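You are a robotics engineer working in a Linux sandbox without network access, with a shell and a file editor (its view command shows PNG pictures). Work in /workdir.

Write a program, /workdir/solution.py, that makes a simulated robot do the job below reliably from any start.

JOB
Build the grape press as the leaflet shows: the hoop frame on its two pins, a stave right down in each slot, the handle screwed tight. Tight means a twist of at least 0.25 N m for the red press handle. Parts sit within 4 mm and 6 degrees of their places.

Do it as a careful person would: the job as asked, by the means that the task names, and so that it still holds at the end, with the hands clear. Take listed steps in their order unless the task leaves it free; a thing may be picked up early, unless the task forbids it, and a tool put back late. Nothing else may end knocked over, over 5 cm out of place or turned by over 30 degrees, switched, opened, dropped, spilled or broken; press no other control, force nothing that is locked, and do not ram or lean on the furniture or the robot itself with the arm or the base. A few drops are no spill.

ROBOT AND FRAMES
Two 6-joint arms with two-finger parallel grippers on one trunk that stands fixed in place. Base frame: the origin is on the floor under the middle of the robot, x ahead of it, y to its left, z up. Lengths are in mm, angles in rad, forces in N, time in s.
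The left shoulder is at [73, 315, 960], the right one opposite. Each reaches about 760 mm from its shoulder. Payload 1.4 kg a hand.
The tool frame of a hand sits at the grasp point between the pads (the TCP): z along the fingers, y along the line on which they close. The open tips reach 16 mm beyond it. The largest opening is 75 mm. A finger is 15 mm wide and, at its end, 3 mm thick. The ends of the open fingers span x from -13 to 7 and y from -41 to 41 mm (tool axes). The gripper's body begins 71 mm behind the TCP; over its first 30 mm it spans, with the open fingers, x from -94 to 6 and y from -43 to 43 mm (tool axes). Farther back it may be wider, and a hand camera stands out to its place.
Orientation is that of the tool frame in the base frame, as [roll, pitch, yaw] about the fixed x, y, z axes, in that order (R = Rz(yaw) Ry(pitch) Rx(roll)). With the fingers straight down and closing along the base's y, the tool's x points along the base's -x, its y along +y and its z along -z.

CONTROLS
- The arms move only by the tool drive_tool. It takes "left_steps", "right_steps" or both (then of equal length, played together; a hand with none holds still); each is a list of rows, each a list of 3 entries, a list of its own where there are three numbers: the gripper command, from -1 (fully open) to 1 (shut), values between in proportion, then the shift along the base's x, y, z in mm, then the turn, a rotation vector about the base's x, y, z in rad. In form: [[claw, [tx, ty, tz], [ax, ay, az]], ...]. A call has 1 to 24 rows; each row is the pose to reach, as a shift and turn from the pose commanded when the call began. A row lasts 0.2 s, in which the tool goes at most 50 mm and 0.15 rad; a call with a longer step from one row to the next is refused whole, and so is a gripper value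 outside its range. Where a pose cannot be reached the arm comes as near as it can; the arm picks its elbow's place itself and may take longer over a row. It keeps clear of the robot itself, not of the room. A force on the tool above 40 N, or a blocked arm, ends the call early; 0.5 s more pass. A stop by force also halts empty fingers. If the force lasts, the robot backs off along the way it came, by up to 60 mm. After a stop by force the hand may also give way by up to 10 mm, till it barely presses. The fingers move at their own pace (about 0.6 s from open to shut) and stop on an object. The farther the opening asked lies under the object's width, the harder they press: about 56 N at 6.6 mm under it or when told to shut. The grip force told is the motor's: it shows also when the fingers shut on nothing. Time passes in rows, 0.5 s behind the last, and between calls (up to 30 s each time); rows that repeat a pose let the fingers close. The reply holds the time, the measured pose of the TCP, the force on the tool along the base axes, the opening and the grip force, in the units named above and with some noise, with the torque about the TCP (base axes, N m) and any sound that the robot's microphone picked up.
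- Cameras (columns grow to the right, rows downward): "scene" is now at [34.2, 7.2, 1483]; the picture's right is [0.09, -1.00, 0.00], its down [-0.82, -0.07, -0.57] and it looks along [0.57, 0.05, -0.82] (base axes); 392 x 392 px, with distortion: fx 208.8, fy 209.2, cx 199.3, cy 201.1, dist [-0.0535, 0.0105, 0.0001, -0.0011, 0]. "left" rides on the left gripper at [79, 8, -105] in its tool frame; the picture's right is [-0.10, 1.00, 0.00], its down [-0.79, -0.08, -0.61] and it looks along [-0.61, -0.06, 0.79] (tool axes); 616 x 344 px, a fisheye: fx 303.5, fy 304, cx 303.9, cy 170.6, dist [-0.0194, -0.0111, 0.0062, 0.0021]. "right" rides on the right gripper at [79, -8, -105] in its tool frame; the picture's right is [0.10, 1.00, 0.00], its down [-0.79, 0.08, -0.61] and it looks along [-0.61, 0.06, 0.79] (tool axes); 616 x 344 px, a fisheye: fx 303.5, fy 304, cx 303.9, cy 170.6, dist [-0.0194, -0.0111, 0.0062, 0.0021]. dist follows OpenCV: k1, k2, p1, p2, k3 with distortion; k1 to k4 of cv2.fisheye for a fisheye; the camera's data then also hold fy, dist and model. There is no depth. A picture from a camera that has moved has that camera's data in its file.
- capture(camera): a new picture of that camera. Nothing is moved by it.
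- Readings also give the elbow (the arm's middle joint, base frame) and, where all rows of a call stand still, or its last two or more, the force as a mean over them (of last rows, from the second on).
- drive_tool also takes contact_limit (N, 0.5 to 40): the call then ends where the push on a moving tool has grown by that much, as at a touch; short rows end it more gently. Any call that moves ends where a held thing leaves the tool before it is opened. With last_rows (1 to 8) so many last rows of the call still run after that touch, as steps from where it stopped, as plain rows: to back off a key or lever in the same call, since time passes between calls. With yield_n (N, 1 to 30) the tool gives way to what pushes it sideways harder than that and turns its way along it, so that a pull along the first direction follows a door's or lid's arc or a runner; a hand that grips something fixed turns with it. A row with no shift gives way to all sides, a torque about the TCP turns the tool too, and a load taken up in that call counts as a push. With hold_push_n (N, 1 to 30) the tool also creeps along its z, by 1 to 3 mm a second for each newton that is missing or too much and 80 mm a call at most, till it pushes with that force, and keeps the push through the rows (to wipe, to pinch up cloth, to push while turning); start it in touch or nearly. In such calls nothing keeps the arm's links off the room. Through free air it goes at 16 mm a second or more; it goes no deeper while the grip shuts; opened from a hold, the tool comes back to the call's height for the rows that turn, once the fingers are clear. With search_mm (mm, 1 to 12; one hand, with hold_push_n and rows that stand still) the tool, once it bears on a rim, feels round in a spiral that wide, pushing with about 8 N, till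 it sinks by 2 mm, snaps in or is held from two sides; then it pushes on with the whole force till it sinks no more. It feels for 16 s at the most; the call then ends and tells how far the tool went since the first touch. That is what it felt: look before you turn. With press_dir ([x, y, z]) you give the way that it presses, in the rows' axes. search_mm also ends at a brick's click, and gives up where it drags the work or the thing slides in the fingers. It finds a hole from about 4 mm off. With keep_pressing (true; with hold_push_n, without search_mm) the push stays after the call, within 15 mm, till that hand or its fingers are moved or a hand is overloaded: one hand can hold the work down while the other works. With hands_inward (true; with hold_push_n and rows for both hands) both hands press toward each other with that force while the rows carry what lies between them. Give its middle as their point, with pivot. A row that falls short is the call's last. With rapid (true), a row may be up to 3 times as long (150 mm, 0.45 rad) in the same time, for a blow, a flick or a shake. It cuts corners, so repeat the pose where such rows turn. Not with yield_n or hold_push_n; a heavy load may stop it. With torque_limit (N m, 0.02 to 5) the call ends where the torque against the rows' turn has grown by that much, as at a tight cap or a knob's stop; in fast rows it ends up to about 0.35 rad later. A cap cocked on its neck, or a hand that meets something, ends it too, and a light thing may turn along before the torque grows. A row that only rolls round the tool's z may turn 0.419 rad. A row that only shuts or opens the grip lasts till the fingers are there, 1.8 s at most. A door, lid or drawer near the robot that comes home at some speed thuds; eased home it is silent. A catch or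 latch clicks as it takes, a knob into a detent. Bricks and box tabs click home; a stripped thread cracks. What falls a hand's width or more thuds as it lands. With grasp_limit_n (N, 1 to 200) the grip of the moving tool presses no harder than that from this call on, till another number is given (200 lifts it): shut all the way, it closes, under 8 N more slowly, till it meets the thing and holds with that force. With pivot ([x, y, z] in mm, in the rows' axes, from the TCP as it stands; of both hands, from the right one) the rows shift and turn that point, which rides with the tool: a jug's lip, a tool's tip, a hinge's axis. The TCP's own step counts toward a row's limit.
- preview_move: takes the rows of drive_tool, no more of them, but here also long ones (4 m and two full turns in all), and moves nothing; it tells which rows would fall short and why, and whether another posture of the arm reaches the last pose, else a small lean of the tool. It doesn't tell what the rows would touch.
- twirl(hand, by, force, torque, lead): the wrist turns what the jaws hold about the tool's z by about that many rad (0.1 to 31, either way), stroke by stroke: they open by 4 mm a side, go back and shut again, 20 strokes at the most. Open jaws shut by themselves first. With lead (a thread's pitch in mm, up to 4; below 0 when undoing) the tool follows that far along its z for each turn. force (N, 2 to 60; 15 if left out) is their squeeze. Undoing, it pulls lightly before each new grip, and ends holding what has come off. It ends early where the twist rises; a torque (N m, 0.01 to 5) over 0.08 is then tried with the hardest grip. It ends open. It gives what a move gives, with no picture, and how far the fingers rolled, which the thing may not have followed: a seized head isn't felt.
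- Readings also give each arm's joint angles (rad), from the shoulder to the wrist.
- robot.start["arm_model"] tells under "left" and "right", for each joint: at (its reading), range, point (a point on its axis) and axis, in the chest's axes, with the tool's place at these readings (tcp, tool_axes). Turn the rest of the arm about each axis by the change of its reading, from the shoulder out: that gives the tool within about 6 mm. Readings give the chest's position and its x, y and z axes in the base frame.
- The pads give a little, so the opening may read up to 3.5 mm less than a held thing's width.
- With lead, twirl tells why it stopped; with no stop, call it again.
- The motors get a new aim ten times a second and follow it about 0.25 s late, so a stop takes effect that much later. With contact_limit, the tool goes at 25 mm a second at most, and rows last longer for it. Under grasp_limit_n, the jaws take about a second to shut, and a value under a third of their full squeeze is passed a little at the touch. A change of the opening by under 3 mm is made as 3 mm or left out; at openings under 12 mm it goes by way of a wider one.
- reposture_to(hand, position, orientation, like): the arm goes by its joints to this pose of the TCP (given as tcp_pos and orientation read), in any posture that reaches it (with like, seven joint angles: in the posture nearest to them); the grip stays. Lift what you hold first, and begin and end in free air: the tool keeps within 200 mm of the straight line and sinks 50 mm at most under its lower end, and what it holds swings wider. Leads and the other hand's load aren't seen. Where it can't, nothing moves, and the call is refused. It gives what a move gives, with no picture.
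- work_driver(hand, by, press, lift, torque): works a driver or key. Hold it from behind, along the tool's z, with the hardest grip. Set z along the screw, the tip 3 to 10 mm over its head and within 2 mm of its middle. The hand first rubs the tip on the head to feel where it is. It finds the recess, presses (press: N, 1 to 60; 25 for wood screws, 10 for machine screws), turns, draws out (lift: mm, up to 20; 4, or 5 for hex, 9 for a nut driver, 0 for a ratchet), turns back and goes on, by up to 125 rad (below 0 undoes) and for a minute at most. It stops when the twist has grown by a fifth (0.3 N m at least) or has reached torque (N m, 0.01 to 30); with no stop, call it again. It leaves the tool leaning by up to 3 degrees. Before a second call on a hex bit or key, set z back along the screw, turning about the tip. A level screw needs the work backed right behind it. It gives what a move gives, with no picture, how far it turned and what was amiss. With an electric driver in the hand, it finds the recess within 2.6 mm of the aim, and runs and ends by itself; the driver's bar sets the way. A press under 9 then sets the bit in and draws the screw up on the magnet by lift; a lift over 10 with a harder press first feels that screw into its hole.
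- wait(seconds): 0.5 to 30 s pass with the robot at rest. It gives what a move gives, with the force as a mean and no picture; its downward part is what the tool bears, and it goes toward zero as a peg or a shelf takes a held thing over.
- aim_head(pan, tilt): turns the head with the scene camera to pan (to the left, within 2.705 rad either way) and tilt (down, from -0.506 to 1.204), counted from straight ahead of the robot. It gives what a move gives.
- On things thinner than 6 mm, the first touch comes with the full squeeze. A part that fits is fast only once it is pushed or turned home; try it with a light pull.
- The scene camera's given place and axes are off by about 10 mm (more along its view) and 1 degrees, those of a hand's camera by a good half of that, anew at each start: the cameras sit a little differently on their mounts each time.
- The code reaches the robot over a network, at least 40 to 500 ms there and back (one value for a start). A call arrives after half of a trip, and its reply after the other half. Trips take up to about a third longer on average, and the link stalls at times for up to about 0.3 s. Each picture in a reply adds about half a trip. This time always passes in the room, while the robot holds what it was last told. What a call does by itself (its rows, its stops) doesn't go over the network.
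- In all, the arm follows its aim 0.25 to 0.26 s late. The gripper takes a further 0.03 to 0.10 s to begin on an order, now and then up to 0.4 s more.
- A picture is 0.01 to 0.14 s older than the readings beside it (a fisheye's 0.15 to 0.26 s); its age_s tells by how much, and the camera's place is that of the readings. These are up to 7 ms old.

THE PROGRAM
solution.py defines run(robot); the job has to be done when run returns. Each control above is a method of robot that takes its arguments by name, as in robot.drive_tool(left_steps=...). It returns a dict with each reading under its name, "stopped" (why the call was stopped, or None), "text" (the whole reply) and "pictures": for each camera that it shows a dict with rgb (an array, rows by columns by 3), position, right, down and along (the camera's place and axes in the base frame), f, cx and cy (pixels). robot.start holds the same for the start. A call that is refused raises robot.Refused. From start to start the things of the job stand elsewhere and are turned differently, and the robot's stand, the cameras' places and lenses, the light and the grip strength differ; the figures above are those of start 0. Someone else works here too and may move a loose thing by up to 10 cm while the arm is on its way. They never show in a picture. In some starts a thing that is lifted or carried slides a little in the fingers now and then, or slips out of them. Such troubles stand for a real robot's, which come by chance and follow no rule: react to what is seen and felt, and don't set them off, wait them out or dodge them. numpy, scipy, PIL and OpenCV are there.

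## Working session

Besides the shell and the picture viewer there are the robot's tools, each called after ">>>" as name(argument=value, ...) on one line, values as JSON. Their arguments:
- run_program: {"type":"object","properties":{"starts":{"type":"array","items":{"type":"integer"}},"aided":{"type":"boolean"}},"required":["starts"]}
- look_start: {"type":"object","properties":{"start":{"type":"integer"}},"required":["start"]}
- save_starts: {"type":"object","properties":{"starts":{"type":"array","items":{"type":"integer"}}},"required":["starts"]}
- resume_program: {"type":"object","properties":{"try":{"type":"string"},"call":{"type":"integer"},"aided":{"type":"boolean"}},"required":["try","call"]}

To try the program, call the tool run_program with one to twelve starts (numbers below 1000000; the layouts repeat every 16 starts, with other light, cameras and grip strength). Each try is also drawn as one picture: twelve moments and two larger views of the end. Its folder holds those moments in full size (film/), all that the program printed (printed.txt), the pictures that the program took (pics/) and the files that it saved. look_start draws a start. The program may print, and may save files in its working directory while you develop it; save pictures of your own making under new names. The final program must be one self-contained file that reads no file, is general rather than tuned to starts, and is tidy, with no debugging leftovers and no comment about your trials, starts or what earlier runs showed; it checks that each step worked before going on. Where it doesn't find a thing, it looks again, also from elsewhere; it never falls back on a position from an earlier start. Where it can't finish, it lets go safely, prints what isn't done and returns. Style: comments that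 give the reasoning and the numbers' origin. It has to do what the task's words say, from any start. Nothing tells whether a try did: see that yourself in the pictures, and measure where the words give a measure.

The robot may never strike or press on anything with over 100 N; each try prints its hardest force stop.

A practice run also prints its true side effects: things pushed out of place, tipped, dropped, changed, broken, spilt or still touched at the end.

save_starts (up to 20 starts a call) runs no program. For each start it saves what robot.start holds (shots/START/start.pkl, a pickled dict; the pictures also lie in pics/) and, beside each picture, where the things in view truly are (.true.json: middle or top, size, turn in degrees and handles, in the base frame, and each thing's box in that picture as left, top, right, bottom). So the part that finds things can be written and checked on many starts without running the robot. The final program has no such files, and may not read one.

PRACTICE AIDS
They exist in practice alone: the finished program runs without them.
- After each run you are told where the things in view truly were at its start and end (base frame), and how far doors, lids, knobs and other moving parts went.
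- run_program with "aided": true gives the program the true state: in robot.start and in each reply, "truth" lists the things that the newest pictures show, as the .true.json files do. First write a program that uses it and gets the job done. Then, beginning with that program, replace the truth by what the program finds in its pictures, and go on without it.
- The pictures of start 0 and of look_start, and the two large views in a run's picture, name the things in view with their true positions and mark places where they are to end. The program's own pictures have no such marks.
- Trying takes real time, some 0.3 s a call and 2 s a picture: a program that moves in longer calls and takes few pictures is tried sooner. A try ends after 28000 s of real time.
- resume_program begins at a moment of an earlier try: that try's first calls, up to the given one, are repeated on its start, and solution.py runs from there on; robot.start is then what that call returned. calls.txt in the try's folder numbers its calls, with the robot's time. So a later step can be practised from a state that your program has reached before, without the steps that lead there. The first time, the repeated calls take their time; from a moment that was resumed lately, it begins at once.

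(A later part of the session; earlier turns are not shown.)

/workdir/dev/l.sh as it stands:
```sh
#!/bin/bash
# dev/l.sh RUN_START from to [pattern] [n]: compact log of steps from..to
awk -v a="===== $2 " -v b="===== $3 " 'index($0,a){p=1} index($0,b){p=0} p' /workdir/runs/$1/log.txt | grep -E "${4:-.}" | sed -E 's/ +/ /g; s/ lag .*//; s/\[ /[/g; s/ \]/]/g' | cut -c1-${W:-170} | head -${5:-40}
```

```bash
cd /workdir && cat src/e_world.py
```

```text
# ----------------------------------------------------------------------------------------------
# What is where
# ----------------------------------------------------------------------------------------------

class Filter:
    """One Kalman filter over the errors of everything that is placed. A picture measures one thing against another."""

    def __init__(self):
        self.P, self.slots = np.zeros((0, 0)), {}

    def reset(self, member, covariance):
        """Gives a member a fresh doubt about its place on its parent."""
        if member not in self.slots:
            self.slots[member] = slice(len(self.P), len(self.P) + len(covariance))
            self.P = block_diag(self.P, covariance)
        slot = self.slots[member]
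        self.P[slot, :] = self.P[:, slot] = 0.0
        self.P[slot, slot] = covariance

    def widen(self, member, covariance):
        self.P[self.slots[member], self.slots[member]] += covariance

    def own_doubt(self, member):
        return self.P[self.slots[member], self.slots[member]]

    def relative(self, body, other):
        """The steps of the body against the other per unit of each error, and their covariance."""
        H = np.zeros((6, len(self.P)))
        for sign, member in ((1.0, body), (-1.0, other)):
            while member is not None:
                if member in self.slots:
                    lever = np.eye(6)
                    lever[:3, 3:] = np.cross(np.eye(3), body.at - member.at).T
                    H[:, self.slots[member]] += sign * lever @ member.slopes()
                member = member.parent
        return H, H @ self.P @ H.T + doubt(0.15, 0.15, 0.05, 0.05)

    def absorb(self, H, before, step, after):
        """Takes in a measured step that has narrowed the covariance from before to after."""
        gain = np.linalg.solve(before, H @ self.P).T
        self.P = self.P - gain @ (before - after) @ gain.T
        self.P = (self.P + self.P.T) / 2
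        change = gain @ step
        for member, slot in self.slots.items():
            member.correct(change[slot])

    def drift(self, arm, kept):
        """An arm's local error is partly another after it has moved."""
        rest = slice(self.slots[arm].stop - 6, self.slots[arm].stop)
        self.P[rest, :] *= kept
        self.P[:, rest] *= kept
        self.P[rest, rest] += np.diag((1.0 - kept ** 2) * REST_ERROR ** 2)
        arm.correct(np.r_[np.zeros(len(ERROR_SIZE) - 6), (kept - 1.0) * arm.errors[-6:]])


LOOSE = ('base', 'rack', 'frame', 'board', 'strainer', 'block', 'block', 'block', 'collar', 'handle')  # large ones first


class World:
    """The two arms, their cameras and the parts."""

    def __init__(self, robot):
        self.robot, self.filter, self.bodies, self.eyes, self.teal = robot, Filter(), [], {}, {}
        self.arms = [Arm(robot, side, self.note) for side in ARM_AXIS]
        self.ahead = robot.start['head pan, tilt'][0]  # the head starts out facing the job
        self.tops, self.top_view = {}, None
        self.sure, self.ghosts = set(), []  # bodies that a hand's camera has confirmed, and ones it has disproved
        for arm in self.arms:
            self.filter.reset(arm, np.diag(ERROR_SIZE ** 2))
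            # Large as the single errors are, they leave the tool within some millimetres of its reading.
            H, before = self.filter.relative(arm, None)
            self.filter.absorb(H, before, np.zeros(6), np.linalg.inv(np.linalg.inv(before) + np.linalg.inv(doubt(7.0, 7.0, 90, 90))))

    def note(self, reply):
        for arm in self.arms:
            before = arm.q
            arm.read(reply)
            way = np.linalg.norm(arm.q - before)
            if way > 0.003:
                self.filter.drift(arm, 0.9 * np.exp(-way / 0.8))

    def all(self, kind):
        return [body for body in self.bodies if body.kind == kind]

    def one(self, kind):
        return self.all(kind)[0]

    def put(self, body, T, parent, covariance):
        """Notes a body's new place."""
        if body not in self.bodies:
            self.bodies.append(body)
        body.place(T, parent)
        self.filter.reset(body, covariance)
        self.sure.discard(body)

    def forget(self, body):
        self.bodies = [other for other in self.bodies if not other.rides_on(body)]

    def screens(self):
        return self.bodies + [arm.hand for arm in self.arms]

    def capture(self, arm=None):
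        """A picture from an arm's camera, or from the head's."""
        name = arm.side if arm else 'scene'
        reply = self.robot.capture(camera=name)
        view = View(reply['pictures'][name], self.teal.get(name))
        self.teal.setdefault(name, view.teal)
        told = inv(forward(name, arm.q)) @ view.given if arm else view.given
        if name not in self.eyes:
            self.eyes[name] = Placed()
            self.eyes[name].place(arm.T @ told if arm else told, arm)
            self.filter.reset(self.eyes[name], doubt(4.0, 4.0, 0.4, 0.4) if arm else doubt(10.0, 14.0, 0.9, 0.9))
        view.place(self.eyes[name].T, self.eyes[name])
        return view

    def try_fit(self, view, group):
        """The share of a rigid group's edges that can be matched, and what the filter would learn from that."""
        H, before = self.filter.relative(group[0], view)
        match, after = track(view, group, self.screens(), before)
        step, group[0].step = group[0].step, np.zeros(6)
        return match * (sum(body.seen for body in group) >= 15), (H, before, step, after)

    def loosen(self, body, view):
        """Allows for a mishap: a load that slid or swung between the pads, a thing nudged, an arm off its model."""
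        if body.parent in self.arms:
            self.filter.widen(body, carried(np.diag([4.0, 0.3, 4.0, 0.02, 0.14, 0.02]) ** 2, body.local[:3, 3] - PINCH))
        else:
            self.filter.widen(body, doubt(3.0, 0.0, 0.0, 1.5) if body.parent is None else doubt(1.0, 3.0, 1.5, 4.0))
            if body.parent is None and view.parent.parent is not None:
                self.filter.widen(view.parent.parent, block_diag(np.zeros((len(ERROR_SIZE) - 6,) * 2), doubt(2.5, 1.5, 0.2, 0.2)))

    def measure(self, view, group):
        """Fits a rigid group and, if enough of its edges match, learns from it. Returns whether they did.
        A good fit matches 0.55 to 1 of them, a chance one about 0.3."""
        match, lesson = self.try_fit(view, group)
        if match < 0.85 and group[0] in self.filter.slots:
            kept = self.filter.P.copy()
            self.loosen(group[0], view)
            looser = self.try_fit(view, group)
            if looser[0] > max(match, 0.4) + 0.06:
                match, lesson = looser
            else:
                self.filter.P = kept
        if match > 0.4:
            self.filter.absorb(*lesson)
        return match > 0.4

    def group(self, body):
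        """The body, and what rides on it at a well-known place."""
        riders = [other for other in self.bodies if other is not body and other.rides_on(body)]
        return [body] + [other for other in riders if np.trace(self.filter.own_doubt(other)[:3, :3]) < 12.0]

    def share_in_sight(self, view, body):
        """The share of its edge points in sight; or that of one of its riders, if more."""
        return max(len(visible_edges(view, part, self.screens())[0]) / len(part.shape.edges_from(apply(inv(part.T), view.at))[0])
                   for part in self.group(body)[:4])

    def look(self, arm, *singles, hanging=0.0):
        """Takes a picture and learns from all that stands near on the table, then from each of the singles, which
        may hang that far over their places. What has moved is sought round about. Returns the view and what was seen."""
        view, seen = self.capture(arm), []
        if arm and arm.width > OPEN - 1.0:  # open fingers show how the camera sits on its mount
            self.measure(view, [arm.hand])
        near = [body for body in self.standing()
                if (arm is None or np.linalg.norm(body.at - view.at) < 620.0) and self.share_in_sight(view, body) > 0.12]
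        missed = []
        for body in sorted(near, key=lambda body: -body.shape.box[1, 0] / np.linalg.norm(body.at - view.at)):
            (seen if self.measure(view, [b for b in self.group(body) if b is body or b not in singles]) else missed).append(body)
        seen += [body for body in missed if self.share_in_sight(view, body) > 0.25 and self.locate(view, body, body.at, 130.0)]
        for body in singles:
            if body.parent is not None:
                self.find_height(view, body, hanging)
                if self.measure(view, [body]):
                    seen.append(body)
        if arm:
            self.sure.update(body for body in seen if body in singles or (body.match > 0.55 and self.share_in_sight(view, body) > 0.3))
        return view, seen

    def find_height(self, view, body, most):
        """Lifts a body, by up to most, if it fits clearly better there. Upright edges alone would fit at any height."""
        home, lifts, matches = body.T, np.arange(0.0, most, 6.0), []
        for lift in lifts:
            body.place(shifted(home, lift * UP), body.parent)
            matches.append(self.try_fit(view, [body])[0])
        better = len(lifts) and max(matches) > max(matches[0] + 0.1, 0.6)
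        body.place(shifted(home, lifts[np.argmax(matches)] * UP) if better else home, body.parent)

    def locate(self, view, body, middle, radius):
        """Seeks a body on the table by its colour, checks the likely places by their edges, and takes the best."""
        riders = [other for other in self.bodies if other is not body and other.rides_on(body)]
        screens = [other for other in self.screens() if not other.rides_on(body)]
        former, best, merit = body.T, None, 0.0
        rough = doubt(9.0, 1.5, 0.4, 7.0)
        shape = SHAPES['full rack'] if body.kind == 'rack' and len(riders) > 8 else body.shape
        for score, T in find(view, shape, screens + self.ghosts * (not view.fisheye), middle, radius, self.table()):
            body.place(T)
            search(view, [body] + riders, screens + [body] + riders, doubt(16.0, 1.5, 0.4, 8.0) if len(body.shape.points) > 200 else rough)
            match = track(view, [body] + riders, screens + [body] + riders, rough / 9.0)[0]
            if match > 0.45 and score * match > max(merit, 0.2):
                best, merit = upright(*body.at[:2], TABLE_Z, body.yaw), score * match
        body.place(former)
        if best is None:
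            return False
        self.put(body, best, None, doubt(12.0, 0.2, 0.05, 6.0))
        H, before = self.filter.relative(body, view)
        self.filter.absorb(H, before, np.zeros(6), np.linalg.inv(np.linalg.inv(before) + np.linalg.inv(doubt(3.0, 6.0, 90, 90))))
        self.measure(view, [body] + riders)
        return True

    def find_lugs(self, view, frame):
        """The ring fits in twelve ways, and only the lugs tell which is right. Returns whether one stood out."""
        former, rings, merits = frame.T, [], []
        screens = [other for other in self.screens() if other is not frame]
        for yaw in (0.0, np.pi / 12):
            ring = Body('ring', SHAPES['ring'], former @ upright(0.0, 0.0, 0.0, yaw))
            rings.append((track(view, [ring], screens, doubt(2.0, 0.5, 0.3, 8.0))[0], ring))
        ring = max(rings, key=lambda entry: entry[0])[1]
        for yaw in yaws(30, 180):
            lugs, slight = Body('lugs', SHAPES['lugs'], ring.T @ upright(0.0, 0.0, 0.0, yaw)), doubt(0.7, 0.3, 0.1, 0.7)
            contrast = search(view, [lugs], screens + [ring], slight, tries=60)
            fit(view, [lugs], screens + [ring], slight, 2.0)
            merits.append(contrast * lugs.match * ramp(lugs.seen, 0.0, 25.0))
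        second, best = np.sort(merits)[-2:]
        if best < 0.15 + 1.5 * second:  # lugs in plain sight give about 0.5, bare table under 0.1
            return False
        self.put(frame, upright(*ring.at[:2], TABLE_Z, ring.yaw + np.argmax(merits) * np.pi / 6), None, doubt(4.0, 0.2, 0.05, 3.0))
        return self.measure(view, [frame])

    def find_table(self, view):
        """Notes two outlines in the head's picture: of all that may be the table top, and of what surely is."""
        self.top_view = view
        for stuff in ('table', 'teal'):
            plain = cv2.morphologyEx((view.stuff[stuff] > 0.6).astype(np.uint8), cv2.MORPH_OPEN, np.ones((3, 3)))
            _, labels, sizes, _ = cv2.connectedComponentsWithStats(cv2.dilate(plain, np.ones((2, 2))))
            self.tops[stuff] = hull(np.argwhere((labels == 1 + np.argmax(sizes[1:, cv2.CC_STAT_AREA])) & (plain > 0))[:, ::-1])

    def table(self, surely=False):
        """The table top's outline, by the head camera's place as it is now known."""
        return self.top_view.on_level(self.tops['teal' if surely else 'table'], TABLE_Z)

    def standing(self):
        return [body for body in self.bodies if body.parent is None]

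    def missing(self):
        return list((Counter(LOOSE) - Counter(body.kind for body in self.bodies)).elements())

    def discover(self, view):
        """Seeks all that hasn't been found yet."""
        for kind in self.missing():
            middle = self.one('base').at if self.all('base') else 550.0 * toward(self.ahead)
            body = Body(kind, SHAPES[kind], np.eye(4))
            staves = [Body('stave', SHAPES['stave'], pocket, body) for pocket in POCKETS if kind == 'rack']
            self.bodies += staves
            if self.locate(view, body, middle, 640.0):
                for stave in staves:
                    self.put(stave, stave.T, body, doubt(0.8, 0.3, 1.0, 2.0))
            else:
                self.forget(body)


# ----------------------------------------------------------------------------------------------
# Keeping clear
# ----------------------------------------------------------------------------------------------

def eased(rows):
    """Shares of a way that takes so many rows at full pace. It ends slowly, for the arm trails and would cut corners."""
    return 0.5 - 0.5 * np.cos(np.linspace(0.0, np.pi, int(1.3 * rows) + 3 if rows > 1e-4 else 0)[1:])


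class Room:
    """What stands in an arm's way at this moment."""
    AMPLE = 25.0  # gaps are told up to this

    def __init__(self, world, arm, ignore=()):
        self.arm = arm
        self.things = [body for body in world.screens() if not any(body.rides_on(other) for other in (arm, *ignore))]
        self.backs = [inv(body.T) for body in self.things]
        self.middles = np.array([body.middle for body in self.things])
        self.radii = np.array([np.linalg.norm(np.ptp(body.shape.box, axis=0)) / 2 for body in self.things])

    def gap(self, T, width, load=None):
        """The least gap around the hand at the pose T, around a load that it holds, and around the forearm."""
        spheres = hand_spheres(round(width))
        if load is not None:
            points = apply(load.local, load.shape.points[::2])
            spheres = np.r_[spheres, np.c_[points, np.zeros(len(points))]]
        forearm = np.linspace(*links(self.arm.side, joints_for(self.arm.side, T))[:2], 9)
        return min(self.gap_around(apply(T, spheres[:, :3]), spheres[:, 3]), self.gap_around(forearm, np.full(9, 50.0)))

    def gap_around(self, P, radii):
        gap = min(self.AMPLE, np.min(P[:, 2] - radii) - TABLE_Z)
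        low, high = (P - radii[:, None]).min(0), (P + radii[:, None]).max(0)
        apart = np.linalg.norm(self.middles - np.clip(self.middles, low, high), axis=1) - self.radii
        for k in np.flatnonzero(apart < gap):
            shape, local = self.things[k].shape, apply(self.backs[k], P)
            near = np.max(np.maximum(shape.box[0] - local, local - shape.box[1]), 1) - radii < gap
            if near.any():
                gap = min(gap, np.min(shape.distance(local[near]) - radii[near]))
        return gap

    def raised(self, q, level):
        """The joints with the tool lifted to the level, and drawn in as far as that needs."""
        T = forward(self.arm.side, q)
        if T[2, 3] >= level:
            return q
        for inward in np.arange(0.0, 200.0, 10.0):
            up = joints_for(self.arm.side, shifted(T, (level - T[2, 3]) * UP - inward * toward(q[0])))
            if up[2] > LOWEST[2] + 0.05:
                break
        return np.clip(up, LOWEST, HIGHEST)

    def route(self, goal, width, pace=35.0):
        """A clear path to the goal's joints: up, across by the joints at the lowest level that is free, and down."""
        arm = self.arm
        ends = [arm.pose_at(q) for q in (arm.aim, goal)]
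        tight = [min(0.6 * gap, gap) - 1.5 for gap in (self.gap(T, width, arm.load) for T in ends)]
        low = [forward(arm.side, q)[2, 3] for q in (arm.aim, goal)]
        for margin, level in itertools.product((1.0, 0.4), TABLE_Z + np.array([0.0, 100.0, 150.0, 200.0, 240.0, 280.0, 320.0, 360.0])):
            start, end = self.raised(arm.aim, level), self.raised(goal, level)
            far = np.linalg.norm(step_between(forward(arm.side, start), forward(arm.side, end))[:3])
            path = ([self.raised(arm.aim, z) for z in low[0] + (level - low[0]) * eased((level - low[0]) / pace)]
                    + [start + (end - start) * share for share in eased(max(far / pace, np.abs(end - start).max() / 0.11))]
                    + [self.raised(goal, z) for z in level + (low[1] - level) * eased((level - low[1]) / pace)])
            between = [(a + b) / 2 for a, b in zip(path, path[1:])]
            for T in map(arm.pose_at, path[::-1] + between):
                # Near the ends, and straight over them, the gap may be somewhat smaller than it is there.
                away = [np.linalg.norm((T[:3, 3] - end[:3, 3]) * [0.2, 0.2, 0.01]) for end in ends]
                if self.gap(T, width, arm.load) < min(margin * 18.0, *np.add(tight, away) - 3.0 * (1.0 - margin)):
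                    break
            else:
                return path
        raise Setback(f'no clear way for the {arm.side} arm')
```

```bash
cd /workdir && for s in 52 56 58; do echo "## $s"; W=140 dev/l.sh 035_start$s 1 2 'look|PRINT|touch|locate|REPLY' 6; W=150 dev/l.sh 035_start$s 7 8 'look|PRINT|touch|grip|slide|locate|REPLY|MISFIT' 22; done
```

```text
## 52
 57.7 c18 touch ('left', array([415.4, 97.1, 794.3]), 'tilt 18', array([-124.9, -13.9, 0.]))
 70.9 c22 look 5 left hand:0.95/100(0.1,0.1) base:0.90/362(2.3,0.3) fram:0.63/846(2.0,0.3) bloc:1.00/40(0.3,0.0) bloc:0.98/163(0.4,0.1) stra
 91.0 c32 locate base False [281.4 107.3] -> [281.4 107.3] yaw -85
 91.0 c32 look 6 left hand:0.49/100(0.1,0.0) !base:0.02/251(0.0,0.0) rack:0.77/732(3.1,0.3) handl:0.91/105(4.3,0.3) bloc:0.99/77(0.3,0.1) bl
 97.4 c34 locate base True [281.4 107.3] -> [450.2 110.4] yaw 38
 97.4 c34 look 7 left hand:0.96/100(0.0,0.0) !base:0.08/383(0.0,0.0) rack:0.78/294(1.3,0.1) fram:0.61/380(1.1,0.1) bloc:1.00/136(0.5,0.1) bl
 375.1 c175 look 38 left hand:0.97/100(0.0,0.0) rack:0.81/412(0.5,0.1) fram:0.56/1040(0.4,0.1) base:0.84/468(0.5,0.0)
 375.1 c175 grip frame left hold [2.6 34. 58.9 63. 16. 28.] tilt 31 turns 180 180 0.4s
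 381.5 c177 locate frame True [506.7 394.6] -> [500.9 340.9] yaw -3
 381.5 c177 look 39 left !fram:0.12/634(0.0,0.0) fram:0.91/406(0.5,0.1)
 381.5 c177 grip frame left hold [4.2 -58.9 34. 63. 16. 28.] tilt 42 turns 180 0 0.4s
 385.1 c179 look 40 left fram:0.79/648(0.7,0.3)
 387.7 c181 look 41 left fram:0.72/619(0.4,0.0)
 391.5 c183 slide [-0. -0. -30.] short [-0.2 0. -1.8] F [-0.7, 0.2, 0.9]
 392.9 c184 grip 0.0 -> 16.6 at [554.8 299. 821.3]
 394.7 c185 slide [0. 0. 55.] short [2.1 -1.9 2.5] F [-1.2, 0.1, -4.6]
 394.7 c186 look 42 left fram:0.68/656(1.7,0.1)
 407.1 c190 look 43 left handl:0.84/144(2.3,0.2) coll:0.94/16(0.3,0.0) fram:0.65/656(0.0,0.0)
 412.9 c193 slide [-0. -0. -26.] short [0.3 -1.5 -1.2] F [-0.5, 0.8, -3.8]
 416.6 c194 slide [-0. -0. -131.] short [-0.9 -0.6 -1.5] F [-0.7, 0.5, -3.5]
 419.3 c196 grip 21.5 -> 21.6 at [357.5 81.9 856.]
 422.5 c198 look 44 left handl:0.83/144(2.6,0.3) coll:0.89/89(0.2,0.0) fram:1.00/26(1.3,0.6)
 429.6 c200 look 45 left hand:0.92/100(0.0,0.0) base:0.56/497(1.3,0.1) handl:0.84/146(1.0,0.1) coll:0.89/89(0.3,0.1) fram:0.61/658(0.8,1.3)
 429.6 c200 MISFIT frame high 0.1 tilt 0.4 turn 1.2 xy [0.4 -0.4]
## 56
 62.1 c19 locate block True [399.2 -97.4] -> [400.6 -179.6] yaw 89
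 62.1 c19 look 5 right base:0.90/288(2.6,0.4) bloc:0.96/78(1.3,0.2) !bloc:0.09/129(0.0,0.0) bloc:0.94/31(2.1,3.2)
 65.7 c21 look 6 right base:0.81/189(0.5,0.0) bloc:1.00/130(0.5,0.2) bloc:0.96/131(0.3,0.0) stra:0.81/119(0.6,2.1)
 68.7 c23 look 7 right bloc:0.98/129(0.7,0.0) base:0.82/158(0.5,0.1) bloc:0.92/113(0.2,0.0) stra:0.90/80(0.3,0.4)
 76.0 c28 look 8 right base:0.84/204(0.5,0.0) bloc:0.95/130(0.3,0.0) stra:0.78/115(0.3,0.8) bloc:0.93/101(0.2,0.7)
 84.5 c31 look 9 right bloc:0.88/65(1.0,0.1) boar:0.97/126(1.1,0.8) stra:0.88/147(0.2,0.2) coll:0.90/89(0.3,0.0) bloc:0.90/100(0.1,0.1)
 427.5 c206 look 43 left hand:0.93/98(0.0,0.1) rack:0.91/433(3.2,0.2) fram:0.64/983(0.1,0.1) base:0.65/427(0.9,0.1)
 427.5 c206 grip frame left hold [4.2 -58.9 34. 63. 16. 28.] tilt 18 turns 0 0 0.0s
 427.5 c206 grip frame left hold [4.2 -58.9 34. 63. 16. 28.] tilt 18 turns 0 0 0.1s
 433.9 c208 look 44 left fram:0.81/705(2.6,0.2) base:0.64/628(0.9,0.1)
 437.0 c210 look 45 left rack:0.93/40(0.3,0.0) fram:0.80/736(0.9,0.1) base:0.60/557(0.5,0.1)
 441.2 c212 slide [-0. -0. -30.] short [-1.2 -1.3 -0.2] F [0.5, -0.3, 1.1]
 442.5 c213 grip 0.0 -> 16.7 at [567.5 261. 818.9]
 444.3 c214 slide [0. 0. 55.] short [0. -1. 2.8] F [-0.1, 0.1, -5.2]
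 444.3 c215 look 46 left rack:0.82/40(1.1,0.1) base:0.58/626(0.8,0.1) fram:0.74/745(1.3,0.5)
 452.8 c218 look 47 left fram:0.75/748(0.2,0.0)
 457.8 c221 slide [-0. -0. -26.] short [3.9 1.2 3.1] F [-4.2, -2.0, -0.4]
 458.8 c222 slide [-0. -0. -4.] short [0.5 -0.4 -0.3] F [0.6, -0.1, -2.6]
 461.1 c224 grip 28.0 -> 27.5 at [485.5 513.9 818.5]
 462.9 c226 look 48 left fram:0.79/748(1.5,0.3)
 462.9 c226 grip frame left hold [2.6 34. 58.9 63. 16. 28.] tilt 31 turns 0 0 0.3s
 470.9 c229 look 49 left fram:0.84/691(5.6,0.5) rack:0.85/937(1.3,0.1)
 473.8 c231 look 50 left fram:0.75/713(0.4,0.0) rack:0.89/713(0.2,0.0)
 477.8 c233 slide [-0. -0. -30.] short [-1. -1.3 -1.4] F [0.1, -0.1, 0.8]
 479.1 c234 grip 0.0 -> 16.5 at [389.2 529.2 821.2]
 480.9 c235 slide [0. 0. 55.] short [0.7 -0.1 2.6] F [0.0, -0.9, -5.4]
 480.9 c236 look 51 left rack:0.83/924(1.5,0.2) fram:0.69/668(0.9,0.2)
 490.2 c239 look 52 left fram:0.63/670(0.2,0.1)
## 58
 49.1 c15 touch ('left', array([465.2, 7.8, 794.4]), 'tilt 18', array([-112.5, 28.1, 0.]))
 63.3 c19 look 4 left hand:0.96/98(0.0,0.1) base:0.88/360(4.8,0.4) rack:0.76>>0.85/156(4.3,0.5) fram:0.65/557(2.7,0.1) bloc:1.00/44(3.9,0.1)
 86.4 c31 look 5 left hand:0.97/98(0.0,0.1) base:0.69/435(42.4,1.2) rack:0.34>>0.84/457(7.0,0.1) fram:0.54/323(2.6,0.2) bloc:0.97/163(2.9,0.
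 325.3 c150 look 33 left hand:0.95/98(0.0,0.1) rack:0.93/523(5.0,0.3) fram:0.68/982(0.5,0.1) base:0.82/404(0.8,0.1)
 325.3 c150 grip frame left hold [4.2 -58.9 34. 63. 16. 28.] tilt 18 turns 0 0 0.0s
 325.3 c150 grip frame left hold [-0.5 34. 58.9 63. 16. 28.] tilt 18 turns 0 0 0.1s
 332.5 c152 look 34 left fram:0.88/786(3.2,0.3)
 335.1 c154 look 35 left rack:0.82/404(1.7,0.2) fram:0.82/802(0.7,0.5)
 339.9 c157 slide [-0. -0. -30.] short [3.3 -1.1 2.6] F [0.5, -0.4, 1.2]
 341.2 c158 grip 0.0 -> 16.6 at [557.1 331.9 816.8]
 343.2 c159 slide [0. 0. 55.] short [1.5 0.7 2.4] F [-1.7, -0.6, -5.4]
 343.2 c160 look 36 left rack:0.80/397(1.0,0.0) fram:0.76/785(1.0,0.4)
 351.7 c163 look 37 left fram:0.73/785(0.1,0.1)
 355.8 c165 slide [-0. -0. -26.] short [0.4 -0.5 -1.2] F [-0.3, -1.9, -3.7]
 356.8 c166 slide [-0. -0. -4.] short [0.4 -1.2 -1.] F [0.7, -1.0, -3.0]
 359.2 c168 grip 28.0 -> 27.6 at [390.2 583.2 817.2]
 360.9 c170 look 38 left fram:0.78/802(1.6,0.4)
 360.9 c170 grip frame left hold [-1. 58.9 34. 63. 16. 28.] tilt 47 turns 0 180 0.4s
 365.5 c172 look 39 left fram:0.73/637(2.0,0.5)
 368.2 c174 look 40 left fram:0.72/672(0.9,0.2)
 372.1 c176 slide [-0. -0. -30.] short [0.3 -0.4 -0.3] F [0.3, 0.5, 0.4]
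 373.3 c177 grip 0.0 -> 17.0 at [422.3 593.2 819.]
 375.1 c178 slide [0. 0. 55.] short [-0.4 1.2 1.1] F [0.1, 0.5, -5.6]
 375.1 c179 look 41 left fram:0.67/755(2.7,2.0)
 384.8 c182 look 42 left rack:0.81/486(0.9,0.1) fram:0.71/758(0.1,0.1)
```

```bash
cd /workdir && sed -n 1,188p src/c_parts.py
```

```text
# ----------------------------------------------------------------------------------------------
# The parts and the hand
# ----------------------------------------------------------------------------------------------

PAN_RADIUS, PAN_FLOOR, PAN_RIM = 112.0, 34.0, 47.0  # the base's frame has x along the pins and the spout at -y
SPOUT_GAP = 0.17  # the wall is open by this angle either side of the spout
SPINDLE_TOP, PIN_AT, PIN_TOP = 180.0, 91.6, 53.0
FRAME_INNER, FRAME_OUTER, FRAME_TOP, SLOT_AT = 60.0, 76.0, 84.0, 68.0  # a twelve-sided ring, a slot in each side
STAVE_WIDTH, STAVE_THICKNESS, STAVE_LENGTH = 26.0, 10.0, 115.0
HANDLE_ARM, HANDLE_ARM_Z = 61.5, 16.0
POCKETS = [upright(42.0 * (i - 2.5), 52.0 * (j - 0.5), 5.0) for j in range(2) for i in range(6)]  # in the rack's frame
OPEN = 75.0
WEIGHTS = {'strainer': 1.0, 'board': 1.3, 'block': 0.4, 'frame': 4.0, 'stave': 0.2, 'collar': 1.4, 'handle': 1.2}


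def rectangle(half_x, half_y, x=0.0, y=0.0):
    return np.array([[x - half_x, y - half_y], [x + half_x, y - half_y], [x + half_x, y + half_y], [x - half_x, y + half_y]])


def turned(outline, angle):
    return np.asarray(outline, float) @ rot_z(angle)[:2, :2].T


def yaws(step_deg, span_deg):
    return np.radians(np.arange(0.0, span_deg, step_deg))


def base_shape():
    shape = Shape('red', (32.0, 45.0), yaws(10, 360))
    low, spout = 27.0, 16.5
    start, end = -np.pi / 2 + SPOUT_GAP, 1.5 * np.pi - SPOUT_GAP
    for z in (low, PAN_RIM):
        shape.circle(PAN_RADIUS, z, start=start, end=end)
    shape.cone(PAN_RADIUS, low, PAN_RADIUS, PAN_RIM, rims=(False, False), hides=False)
    shape.cone(PAN_RADIUS, low, PAN_RADIUS, PAN_FLOOR, rims=(False, False))
    angles = np.linspace(start, end, 21)
    for a, b in zip(angles, angles[1:]):
        wall = [r * toward(t)[:2] for r in (PAN_RADIUS - 4.0, PAN_RADIUS) for t in (a, b)]
        shape.prism(wall, low, PAN_RIM, edges=False)
    shape.prism(rectangle(spout, 14.0, y=-122.0), 30.0, PAN_FLOOR, edges=False)
    shape.line([-spout, -136.0, 30.0], [spout, -136.0, 30.0])
    for side in (-1, 1):
        shape.prism(rectangle(1.5, 12.0, side * (spout - 1.5), -124.0), 30.0, PAN_RIM, edges=False)
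        corners = [[side * spout, y, z] for y, z in ((-112, 30), (-136, 30), (-136, PAN_RIM), (-112, PAN_RIM))]
        for a, b in zip(corners, corners[1:]):
            shape.line(a, b)
        pin = (side * PIN_AT, 0.0)
        shape.cone(4.0, PAN_FLOOR, 4.0, PIN_TOP - 6.0, pin, rims=(False, True))
        shape.cone(4.0, PIN_TOP - 6.0, 0.5, PIN_TOP, pin, rims=(False, False))
    shape.cone(6.8, PAN_FLOOR, 6.8, SPINDLE_TOP - 7.0, rims=(True, False))
    shape.cone(6.8, SPINDLE_TOP - 7.0, 5.0, SPINDLE_TOP, rims=(False, True))
    return shape


def ring_shape():
    shape = Shape('iron', (78.0,))
    half = np.tan(np.pi / 12)
    for k, angle in enumerate(yaws(30, 360)):
        side = turned([[r, r * half * s] for r, s in ((FRAME_INNER, -1), (FRAME_OUTER, -1), (FRAME_OUTER, 1), (FRAME_INNER, 1))], angle)
        slot = turned([[62.2, -13.7], [62.2, 13.7]], angle)
        for low, high in ((0.0, 17.5), (66.0, FRAME_TOP)):
            shape.prism(side, low, high, edges=False)
            for z in (low, high):
                shape.line([*side[1], z], [*side[2], z])
                shape.line([*side[3], z], [*side[0], z])
            shape.line([*slot[0], high], [*slot[1], high])
        if k % 3 == 0:
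            post = turned(rectangle(1.7, 6.0, FRAME_OUTER + 1.7), angle)
            shape.prism(post, 0.0, 81.0, edges=False)
            for corner in post[1:3]:
                shape.line([*corner, 17.5], [*corner, 66.0])
    return shape


def with_lugs(shape):
    for side in (-1, 1):
        shape.cone(11.1, 0.0, 11.1, 5.0, (side * PIN_AT, 0.0))
        shape.circle(4.3, 5.0, (side * PIN_AT, 0.0))
    return shape


def disc_shape(stuff, thickness, hub, height, hole):
    shape = Shape(stuff, (1.0, thickness - 1.0))
    shape.cone(56.0, 0.0, 56.0, thickness, rims=(thickness > 5.0, True))
    shape.cone(hub, thickness, hub, height)
    shape.circle(hole, height)
    return shape


def block_shape():
    shape = Shape('wood', (2.0, 16.0), yaws(10, 180))
    shape.prism(rectangle(48.0, 17.0), 0.0, 18.0)
    shape.circle(7.7, 18.0)
    return shape


def collar_shape():
    shape = Shape('brass', (15.0, 3.0))
    shape.cone(20.0, 0.0, 15.6, 22.0)
    shape.circle(7.7, 22.0)
    return shape


def handle_shape():
    shape = Shape('red', (HANDLE_ARM_Z, HANDLE_ARM_Z + 3.0), yaws(6, 180))
    hub, rod, ball, top = 15.6, 5.5, 9.0, 25.7
    shape.cone(hub, 0.0, hub, top)
    shape.circle(7.1, top)
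    for side in (-1, 1):
        root, neck, end = (np.array([side * r, 0.0, HANDLE_ARM_Z]) for r in (hub, HANDLE_ARM - ball, HANDLE_ARM))
        shape.rounds.append((root, neck, rod, rod))
        shape.solid([p + rod * rot_x(a)[:, 1] for p in (root, end) for a in yaws(60, 360)])
        shape.balls.append((end, ball))
        shape.solid(end + 0.65 * ball * np.array(list(itertools.product((-1, 1), repeat=3))))
    return shape


def stave_shape():
    shape, bevel = Shape('wood'), 2.0
    rings = [np.c_[rectangle(STAVE_WIDTH / 2 - inset, STAVE_THICKNESS / 2 - inset), np.full(4, z)]
             for inset, z in ((bevel, 0.0), (0.0, bevel), (0.0, STAVE_LENGTH - bevel), (bevel, STAVE_LENGTH))]
    shape.solid(np.concatenate(rings))
    for ring in rings:
        shape.loop(ring)
    for a, b in zip(rings[1], rings[2]):
        shape.line(a, b)
    return shape


def rack_shape():
    shape = Shape('iron', (5.0, 28.0), yaws(4, 180))
    shape.prism(rectangle(131.0, 45.3), 0.0, 30.0)
    return shape


def full_rack_shape():
    """The dark rack is best found by the block of staves that stand in it."""
    shape = Shape('wood', (105.0, 70.0), yaws(4, 180), crowded=True)
    shape.prism(rectangle(118.0, 31.0), 30.0, 120.0, edges=False)
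    return shape


SHAPES = {'base': base_shape(), 'frame': with_lugs(ring_shape()), 'ring': ring_shape(), 'block': block_shape(), 'collar': collar_shape(),
          'strainer': disc_shape('steel', 3.4, 15.8, 22.0, 7.3), 'board': disc_shape('wood', 15.4, 20.0, 30.0, 7.7),
          'handle': handle_shape(), 'stave': stave_shape(),
          'rack': rack_shape(), 'full rack': full_rack_shape(), 'lugs': with_lugs(Shape('iron'))}

# A finger in the tool frame: at each z, its thickness and the x of its back edge. Its front is at x = 7.
FINGER = np.array([[16.0, 2.3, -6.8], [-10.8, 7.1, -25.1], [-50.0, 22.3, -51.8], [-62.0, 22.3, -60.0]])
CAMERA = np.array([79.0, 0.0, -105.0])
PINCH = np.array([-1.5, 0.0, 8.0])  # the spot of the pads that takes things: near the tips, for the parts are low
TIPS = np.array([7.0, 0.0, 16.0])  # the corner that is lowest when the fingers lean


@functools.cache
def hand_shape(width):
    shape = Shape('black')
    for side in (-1, 1):
        inner = side * width / 2
        sections = [[[x, inner + side * t, z] for x in (7.0, back) for t in (0.0, thickness)] for z, thickness, back in FINGER]
        for a, b in zip(sections, sections[1:]):
            shape.solid(a + b)
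            shape.line(a[1], b[1])
        tip = sections[0]
        shape.line(tip[0], tip[1])
        shape.line(tip[0], tip[2])
        shape.line(tip[2], [-41.6, inner, -35.0])
    shape.prism(rectangle(52.0, 62.0, -43.0), -100.0, -60.0, edges=False)
    shape.prism(rectangle(48.0, 45.0, -44.0), -215.0, -100.0, edges=False)
    return shape


@functools.cache
def hand_spheres(width):
    """Rows of x, y, z and radius that wrap the hand, for keeping it clear of things."""
    rows = []
    for z in np.r_[16.0, np.arange(11.0, -70.0, -7.0)]:
        thickness, back = (np.interp(-z, -FINGER[:, 0], FINGER[:, k]) for k in (1, 2))
        rows += [[x, side * (width / 2 + t), z, 0.0] for x in np.linspace(7.0, back, int((7.0 - back) / 8.0) + 2)
                 for side in (-1, 1) for t in (0.0, thickness)]
    # The gripper's body as the task gives it, and somewhat wider farther back; the camera (a 30 mm cube) on its arm.
    for z, half in ((-69.0, 38.0), (-81.0, 40.0), (-93.0, 42.0), (-110.0, 44.0), (-130.0, 40.0)):
        rows += [[x, y, z, 8.0] for x in np.linspace(-86.0, -2.0, 9) for y in np.linspace(-half, half, 9)
                 if z > -70.0 or x in (-86.0, -2.0) or abs(y) == half]
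    rows += [[86.0, y, -115.0, 23.0] for y in (-8.0, 8.0)] + [[x, 0.0, -135.0, 18.0] for x in (15.0, 35.0, 55.0)]
    return np.array(rows + [[*WRIST, 45.0]])
```

```bash
cd /workdir && echo "## 48"; W=150 dev/l.sh 035_start48 1 3 'look|PRINT|touch|grip|slide|locate|REPLY|MISFIT' 75 | cut -c1-150
```

```text
## 48
 83.8 c24 grip block left hold [0. 0. 0. 5. 34. 48.] tilt 10 turns 180 0 0.0s
 83.8 c24 grip block right hold [0. 0. 0. 5. 34. 48.] tilt 10 turns 0 0 0.0s
 83.8 c24 grip block left hold [0. 0. 0. 5. 34. 48.] tilt 10 turns 180 0 0.1s
 100.4 c28 look 6 left base:0.81>>0.87/103(5.6,0.8) bloc:0.99/130(1.3,0.6) bloc:0.95/164(1.2,0.2) stra:1.00/47(0.4,0.1) boar:0.99/90(0.3,0.1) bloc:0.8
 104.0 c30 look 7 left base:0.89/99(1.3,0.1) bloc:0.99/129(0.2,0.1) bloc:0.98/144(0.1,0.0) stra:1.00/29(0.2,0.0) boar:1.00/44(0.4,0.1) bloc:0.86/70(0.
 108.4 c32 slide [-0. -0. -22.] short [0.3 -0.1 -1.7] F [0.2, -0.4, 1.0]
 110.3 c33 grip 0.0 -> 33.3 at [412.6 51.3 761.6]
 112.1 c34 REPLY drive_tool stopped in row 5 (left hand): the held thing left the tool; [([414.0, 44.1, 813.3], [-1.4, 0.2, -1.6])] {} []
 112.1 c34 PRINT base: the left arm stopped: stopped in row 5 (left hand): the held thing left the tool; the commanded pose is now the measured one
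 124.7 c39 look 8 scene rack:0.66/1816(0.3,0.0) base:0.79/540(0.5,0.1) fram:0.58/1042(0.1,0.0) handl:0.83/152(0.1,0.0) stra:0.77/198(0.1,0.0) bloc:0.7
 124.7 c39 locate block True [0. 0.] -> [408.7 46.2] yaw 62
 134.8 c42 look 9 left hand:0.96/98(0.1,0.1) rack:0.84/655(0.6,0.1) base:0.91/322(0.8,0.1) fram:0.61/589(0.2,0.1) bloc:0.99/152(2.7,0.1) handl:0.97/60
 134.8 c42 grip block left hold [0. 0. 0. 5. 34. 48.] tilt 10 turns 180 0 0.0s
 134.8 c42 grip block right hold [0. 0. 0. 5. 34. 48.] tilt 10 turns 0 0 0.0s
 134.8 c42 grip block left hold [0. 0. 0. 5. 34. 48.] tilt 10 turns 180 0 0.1s
 142.1 c44 locate block True [410.9 47.] -> [441.3 95.7] yaw 63
 142.1 c44 look 10 left base:0.82/93(1.4,0.1) !bloc:0.28/130(0.0,0.0) bloc:0.92/164(1.0,0.2) stra:1.00/49(0.2,0.0) boar:0.99/98(0.5,0.1) bloc:0.86/73(
 142.1 c44 grip block left hold [0. 0. 0. 5. 34. 48.] tilt 10 turns 0 0 0.1s
 154.6 c48 look 11 left base:0.82/376(1.3,0.3) rack:0.99/135(0.8,0.1) bloc:1.00/129(0.5,0.2)
 158.1 c50 look 12 left base:0.78/260(0.7,0.1) bloc:0.99/129(0.5,0.0)
 163.7 c53 slide [-0. -0. -22.] short [1.5 -2.2 1.3] F [1.4, 0.0, -0.1]
 165.7 c54 grip 0.0 -> 33.3 at [438.5 95.2 760.1]
 167.7 c55 slide [0. 0. 55.] short [-0.4 0.2 1.5] F [-0.7, 1.1, -0.6]
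 167.7 c56 look 13 left base:0.83/386(0.7,0.1) rack:0.91/161(0.4,0.1) bloc:0.92/101(0.5,0.5)
 178.0 c59 look 14 left rack:0.76/372(2.8,0.1) bloc:0.91/102(0.5,0.3)
 182.9 c61 slide [-0. -0. -26.] short [0.5 0.3 -1.5] F [0.5, 0.4, -0.2]
 184.2 c62 slide [-0. -0. -4.] short [0.8 -0.4 -1.7] F [0.2, 0.4, 0.6]
 186.9 c64 grip 48.0 -> 48.2 at [427.8 539.8 761.4]
 188.7 c66 look 15 left rack:0.83/389(0.6,0.1) bloc:0.97/129(1.0,0.2)
 188.7 c66 touch ('left', array([556.2, 61.8, 794.3]), 'tilt 25', array([-173., 0., 0.]))
 200.2 c70 look 16 left hand:0.97/98(0.0,0.1) base:0.87/409(1.9,0.2) fram:0.63/644(0.6,0.1) bloc:1.00/65(0.5,0.0) stra:0.90/189(0.4,0.0) boar:0.92/267
 206.4 c73 slide [-0. -0. -45.] short [1.6 0. -0.1] F [1.4, -0.7, 1.6]
 218.7 c78 slide [10. -0. -0.] short [0.7 0.1 -1.] F [-0.6, 0.2, 0.6]
 220.7 c80 locate base True [487.9 59.6] -> [608.1 69.7] yaw -118
 220.7 c80 look 17 left hand:0.95/98(0.0,0.0) !base:0.07/305(0.0,0.0) rack:0.86/591(0.7,0.0) fram:0.64/414(0.5,0.1) handl:0.83/139(1.3,0.1) bloc:0.98/
 220.7 c80 touch ('left', array([519.8, 53.7, 794.4]), 'tilt 18', array([-136.9, -13.7, 0.]))
 227.4 c82 look 18 left hand:0.97/98(0.0,0.0) base:0.72/374(1.8,0.9) rack:0.84/163(0.5,0.1) fram:0.58/1003(0.3,0.1) bloc:1.00/126(0.5,0.0) stra:0.92/1
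 232.8 c84 slide [-0. -0. -45.] short [0.4 -0.9 -1.3] F [-1.3, -0.1, -0.4]
 254.9 c93 slide [10. 1. -0.] short [-4.4 1.8 -3.3] F [-0.7, 1.0, 0.4]
 256.9 c95 look 19 left hand:0.95/98(0.0,0.0) base:0.66/429(43.9,10.0) rack:0.80/688(0.6,0.1) handl:0.90/143(0.8,0.0) fram:0.62/660(0.0,0.0) bloc:0.98
 256.9 c95 grip strainer right hold [0. 0. 0. 7. 31.6 50.] tilt 47 turns 24 144 0.3s
 276.2 c100 look 20 right stra:0.85/159(2.7,0.8) boar:0.68>>0.89/92(1.9,0.2) fram:0.76/402(2.1,0.2)
 279.5 c102 look 21 right stra:0.94/183(1.1,0.4) boar:0.93/100(0.3,0.1) fram:0.83/341(0.8,0.1)
 291.1 c108 slide [-0. -0. -24.] short [-4.8 -1.5 -7.7] F [-1.8, -0.2, -0.3]
 292.7 c109 slide [0. 0. 24.] short [-2.1 -0.2 -1.6] F [3.0, 0.4, -1.7]
 292.7 c109 PRINT strainer: the fingers came down on the strainer
 302.7 c113 look 22 scene rack:0.67/1816(0.1,0.0) base:0.72/540(0.3,0.0) fram:0.59/1042(0.1,0.0) handl:0.84/152(0.1,0.0) stra:0.77/199(0.4,0.0) bloc:0
 302.7 c113 grip strainer right hold [0. 0. 0. 7. 31.6 50.] tilt 47 turns 24 144 0.3s
 313.5 c116 look 23 right stra:0.89/161(0.8,0.2) boar:0.89/97(0.8,0.1) fram:0.76/406(1.2,0.1)
 316.9 c118 look 24 right stra:0.94/182(0.4,0.3) boar:0.95/98(0.1,0.0) fram:0.74/367(0.5,0.0)
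 321.2 c120 slide [-0. -0. -24.] short [-0. -0.1 -1.3] F [-0.7, -0.1, 0.4]
 322.7 c121 grip 0.0 -> 30.4 at [701.6 -175.3 763.4]
 324.7 c122 slide [0. 0. 55.] short [1.5 -0.3 3.7] F [-0.4, -0.3, -1.5]
 324.7 c123 look 25 right boar:0.89/97(2.3,0.6) fram:0.75/442(2.5,0.2) stra:0.77/156(0.6,0.2)
 334.1 c127 look 26 right rack:0.61/1304(3.4,0.3) fram:0.51/772(0.1,0.1) bloc:0.92/118(0.6,0.0) stra:0.71/156(0.1,0.1)
 340.6 c131 look 27 right rack:0.64/1294(1.1,0.1) fram:0.50/789(0.1,0.1) bloc:0.92/119(0.3,0.0) stra:0.69/156(0.0,0.0)
 344.1 c133 look 28 right base:0.84/90(0.3,0.0) rack:0.65/1316(0.6,0.1) fram:0.51/675(0.5,0.1) bloc:0.88/117(0.4,0.1) stra:0.72/156(0.0,0.0)
 349.6 c135 slide [-0. -0. -26.] short [1.3 -0.1 -0.9] F [-1.3, -0.1, -0.6]
 352.5 c136 slide [-0. -0. -88.] short [0.6 0.2 -1.7] F [-0.4, -0.3, -1.3]
 355.2 c138 grip 50.0 -> 50.5 at [490.5 58.9 839.6]
 358.1 c140 look 29 right base:0.90/105(1.2,0.2) rack:0.65/1315(1.1,0.1) fram:0.54/1021(0.2,0.0) bloc:0.90/117(0.3,0.0) stra:0.63/30(2.0,0.5)
 358.1 c140 MISFIT strainer high 50.0 tilt 0.5 turn 0.0 xy [-0.1 0.2]
 358.1 c140 touch ('right', array([476.4, 47. , 844.4]), 'tilt 37', array([0., 0., 0.]))
 363.4 c141 PRINT strainer: the right arm did not get to its place
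 374.2 c146 look 30 scene rack:0.66/1816(0.1,0.0) base:0.59/665(0.1,0.0) fram:0.59/1041(0.0,0.0) handl:0.83/152(0.1,0.0) bloc:0.76/165(0.0,0.0) boar:0
 374.2 c146 MISFIT strainer high 50.0 tilt 0.5 turn 0.0 xy [-0.1 0.2]
 374.2 c146 touch ('right', array([476.5, 46.9, 844.4]), 'tilt 37', array([0., 0., 0.]))
 385.3 c149 look 31 right base:0.87/120(1.2,0.1) rack:0.66/1248(0.4,0.1) fram:0.58/927(0.4,0.1) bloc:0.88/93(0.6,0.1) !stra:0.12/180(0.0,0.0)
 385.3 c149 PRINT strainer: the strainer is not where it was
 397.2 c153 look 32 scene rack:0.66/1816(0.1,0.0) base:0.58/665(0.1,0.0) fram:0.59/1041(0.0,0.0) handl:0.82/152(0.0,0.0) bloc:0.76/165(0.0,0.0) boar:0
 397.2 c154 look 33 left hand:0.96/98(0.0,0.0) rack:0.83/746(1.9,0.1) bloc:0.93/163(0.5,0.0) !stra:0.00/0(0.0,0.0)
 407.0 c157 look 34 left hand:0.97/98(0.0,0.0) rack:0.91/102(0.2,0.0) base:0.77/298(0.4,0.1) fram:0.63/680(0.2,0.0) handl:0.90/143(0.1,0.0) bloc:0.93/
 412.3 c159 look 35 left hand:0.97/98(0.0,0.0) base:0.74/306(0.3,0.1) rack:0.84/688(0.4,0.1) fram:0.57/821(0.1,0.0) handl:0.92/144(0.3,0.0) bloc:0.98/
 418.7 c161 look 36 left hand:0.97/98(0.0,0.0) base:0.70/303(0.4,0.0) fram:0.61/216(0.2,0.0) handl:0.75/145(0.6,0.1) bloc:0.91/120(0.1,0.0) coll:0.85/
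 418.7 c161 PRINT strainer: the strainer is not to be seen where it should be
```

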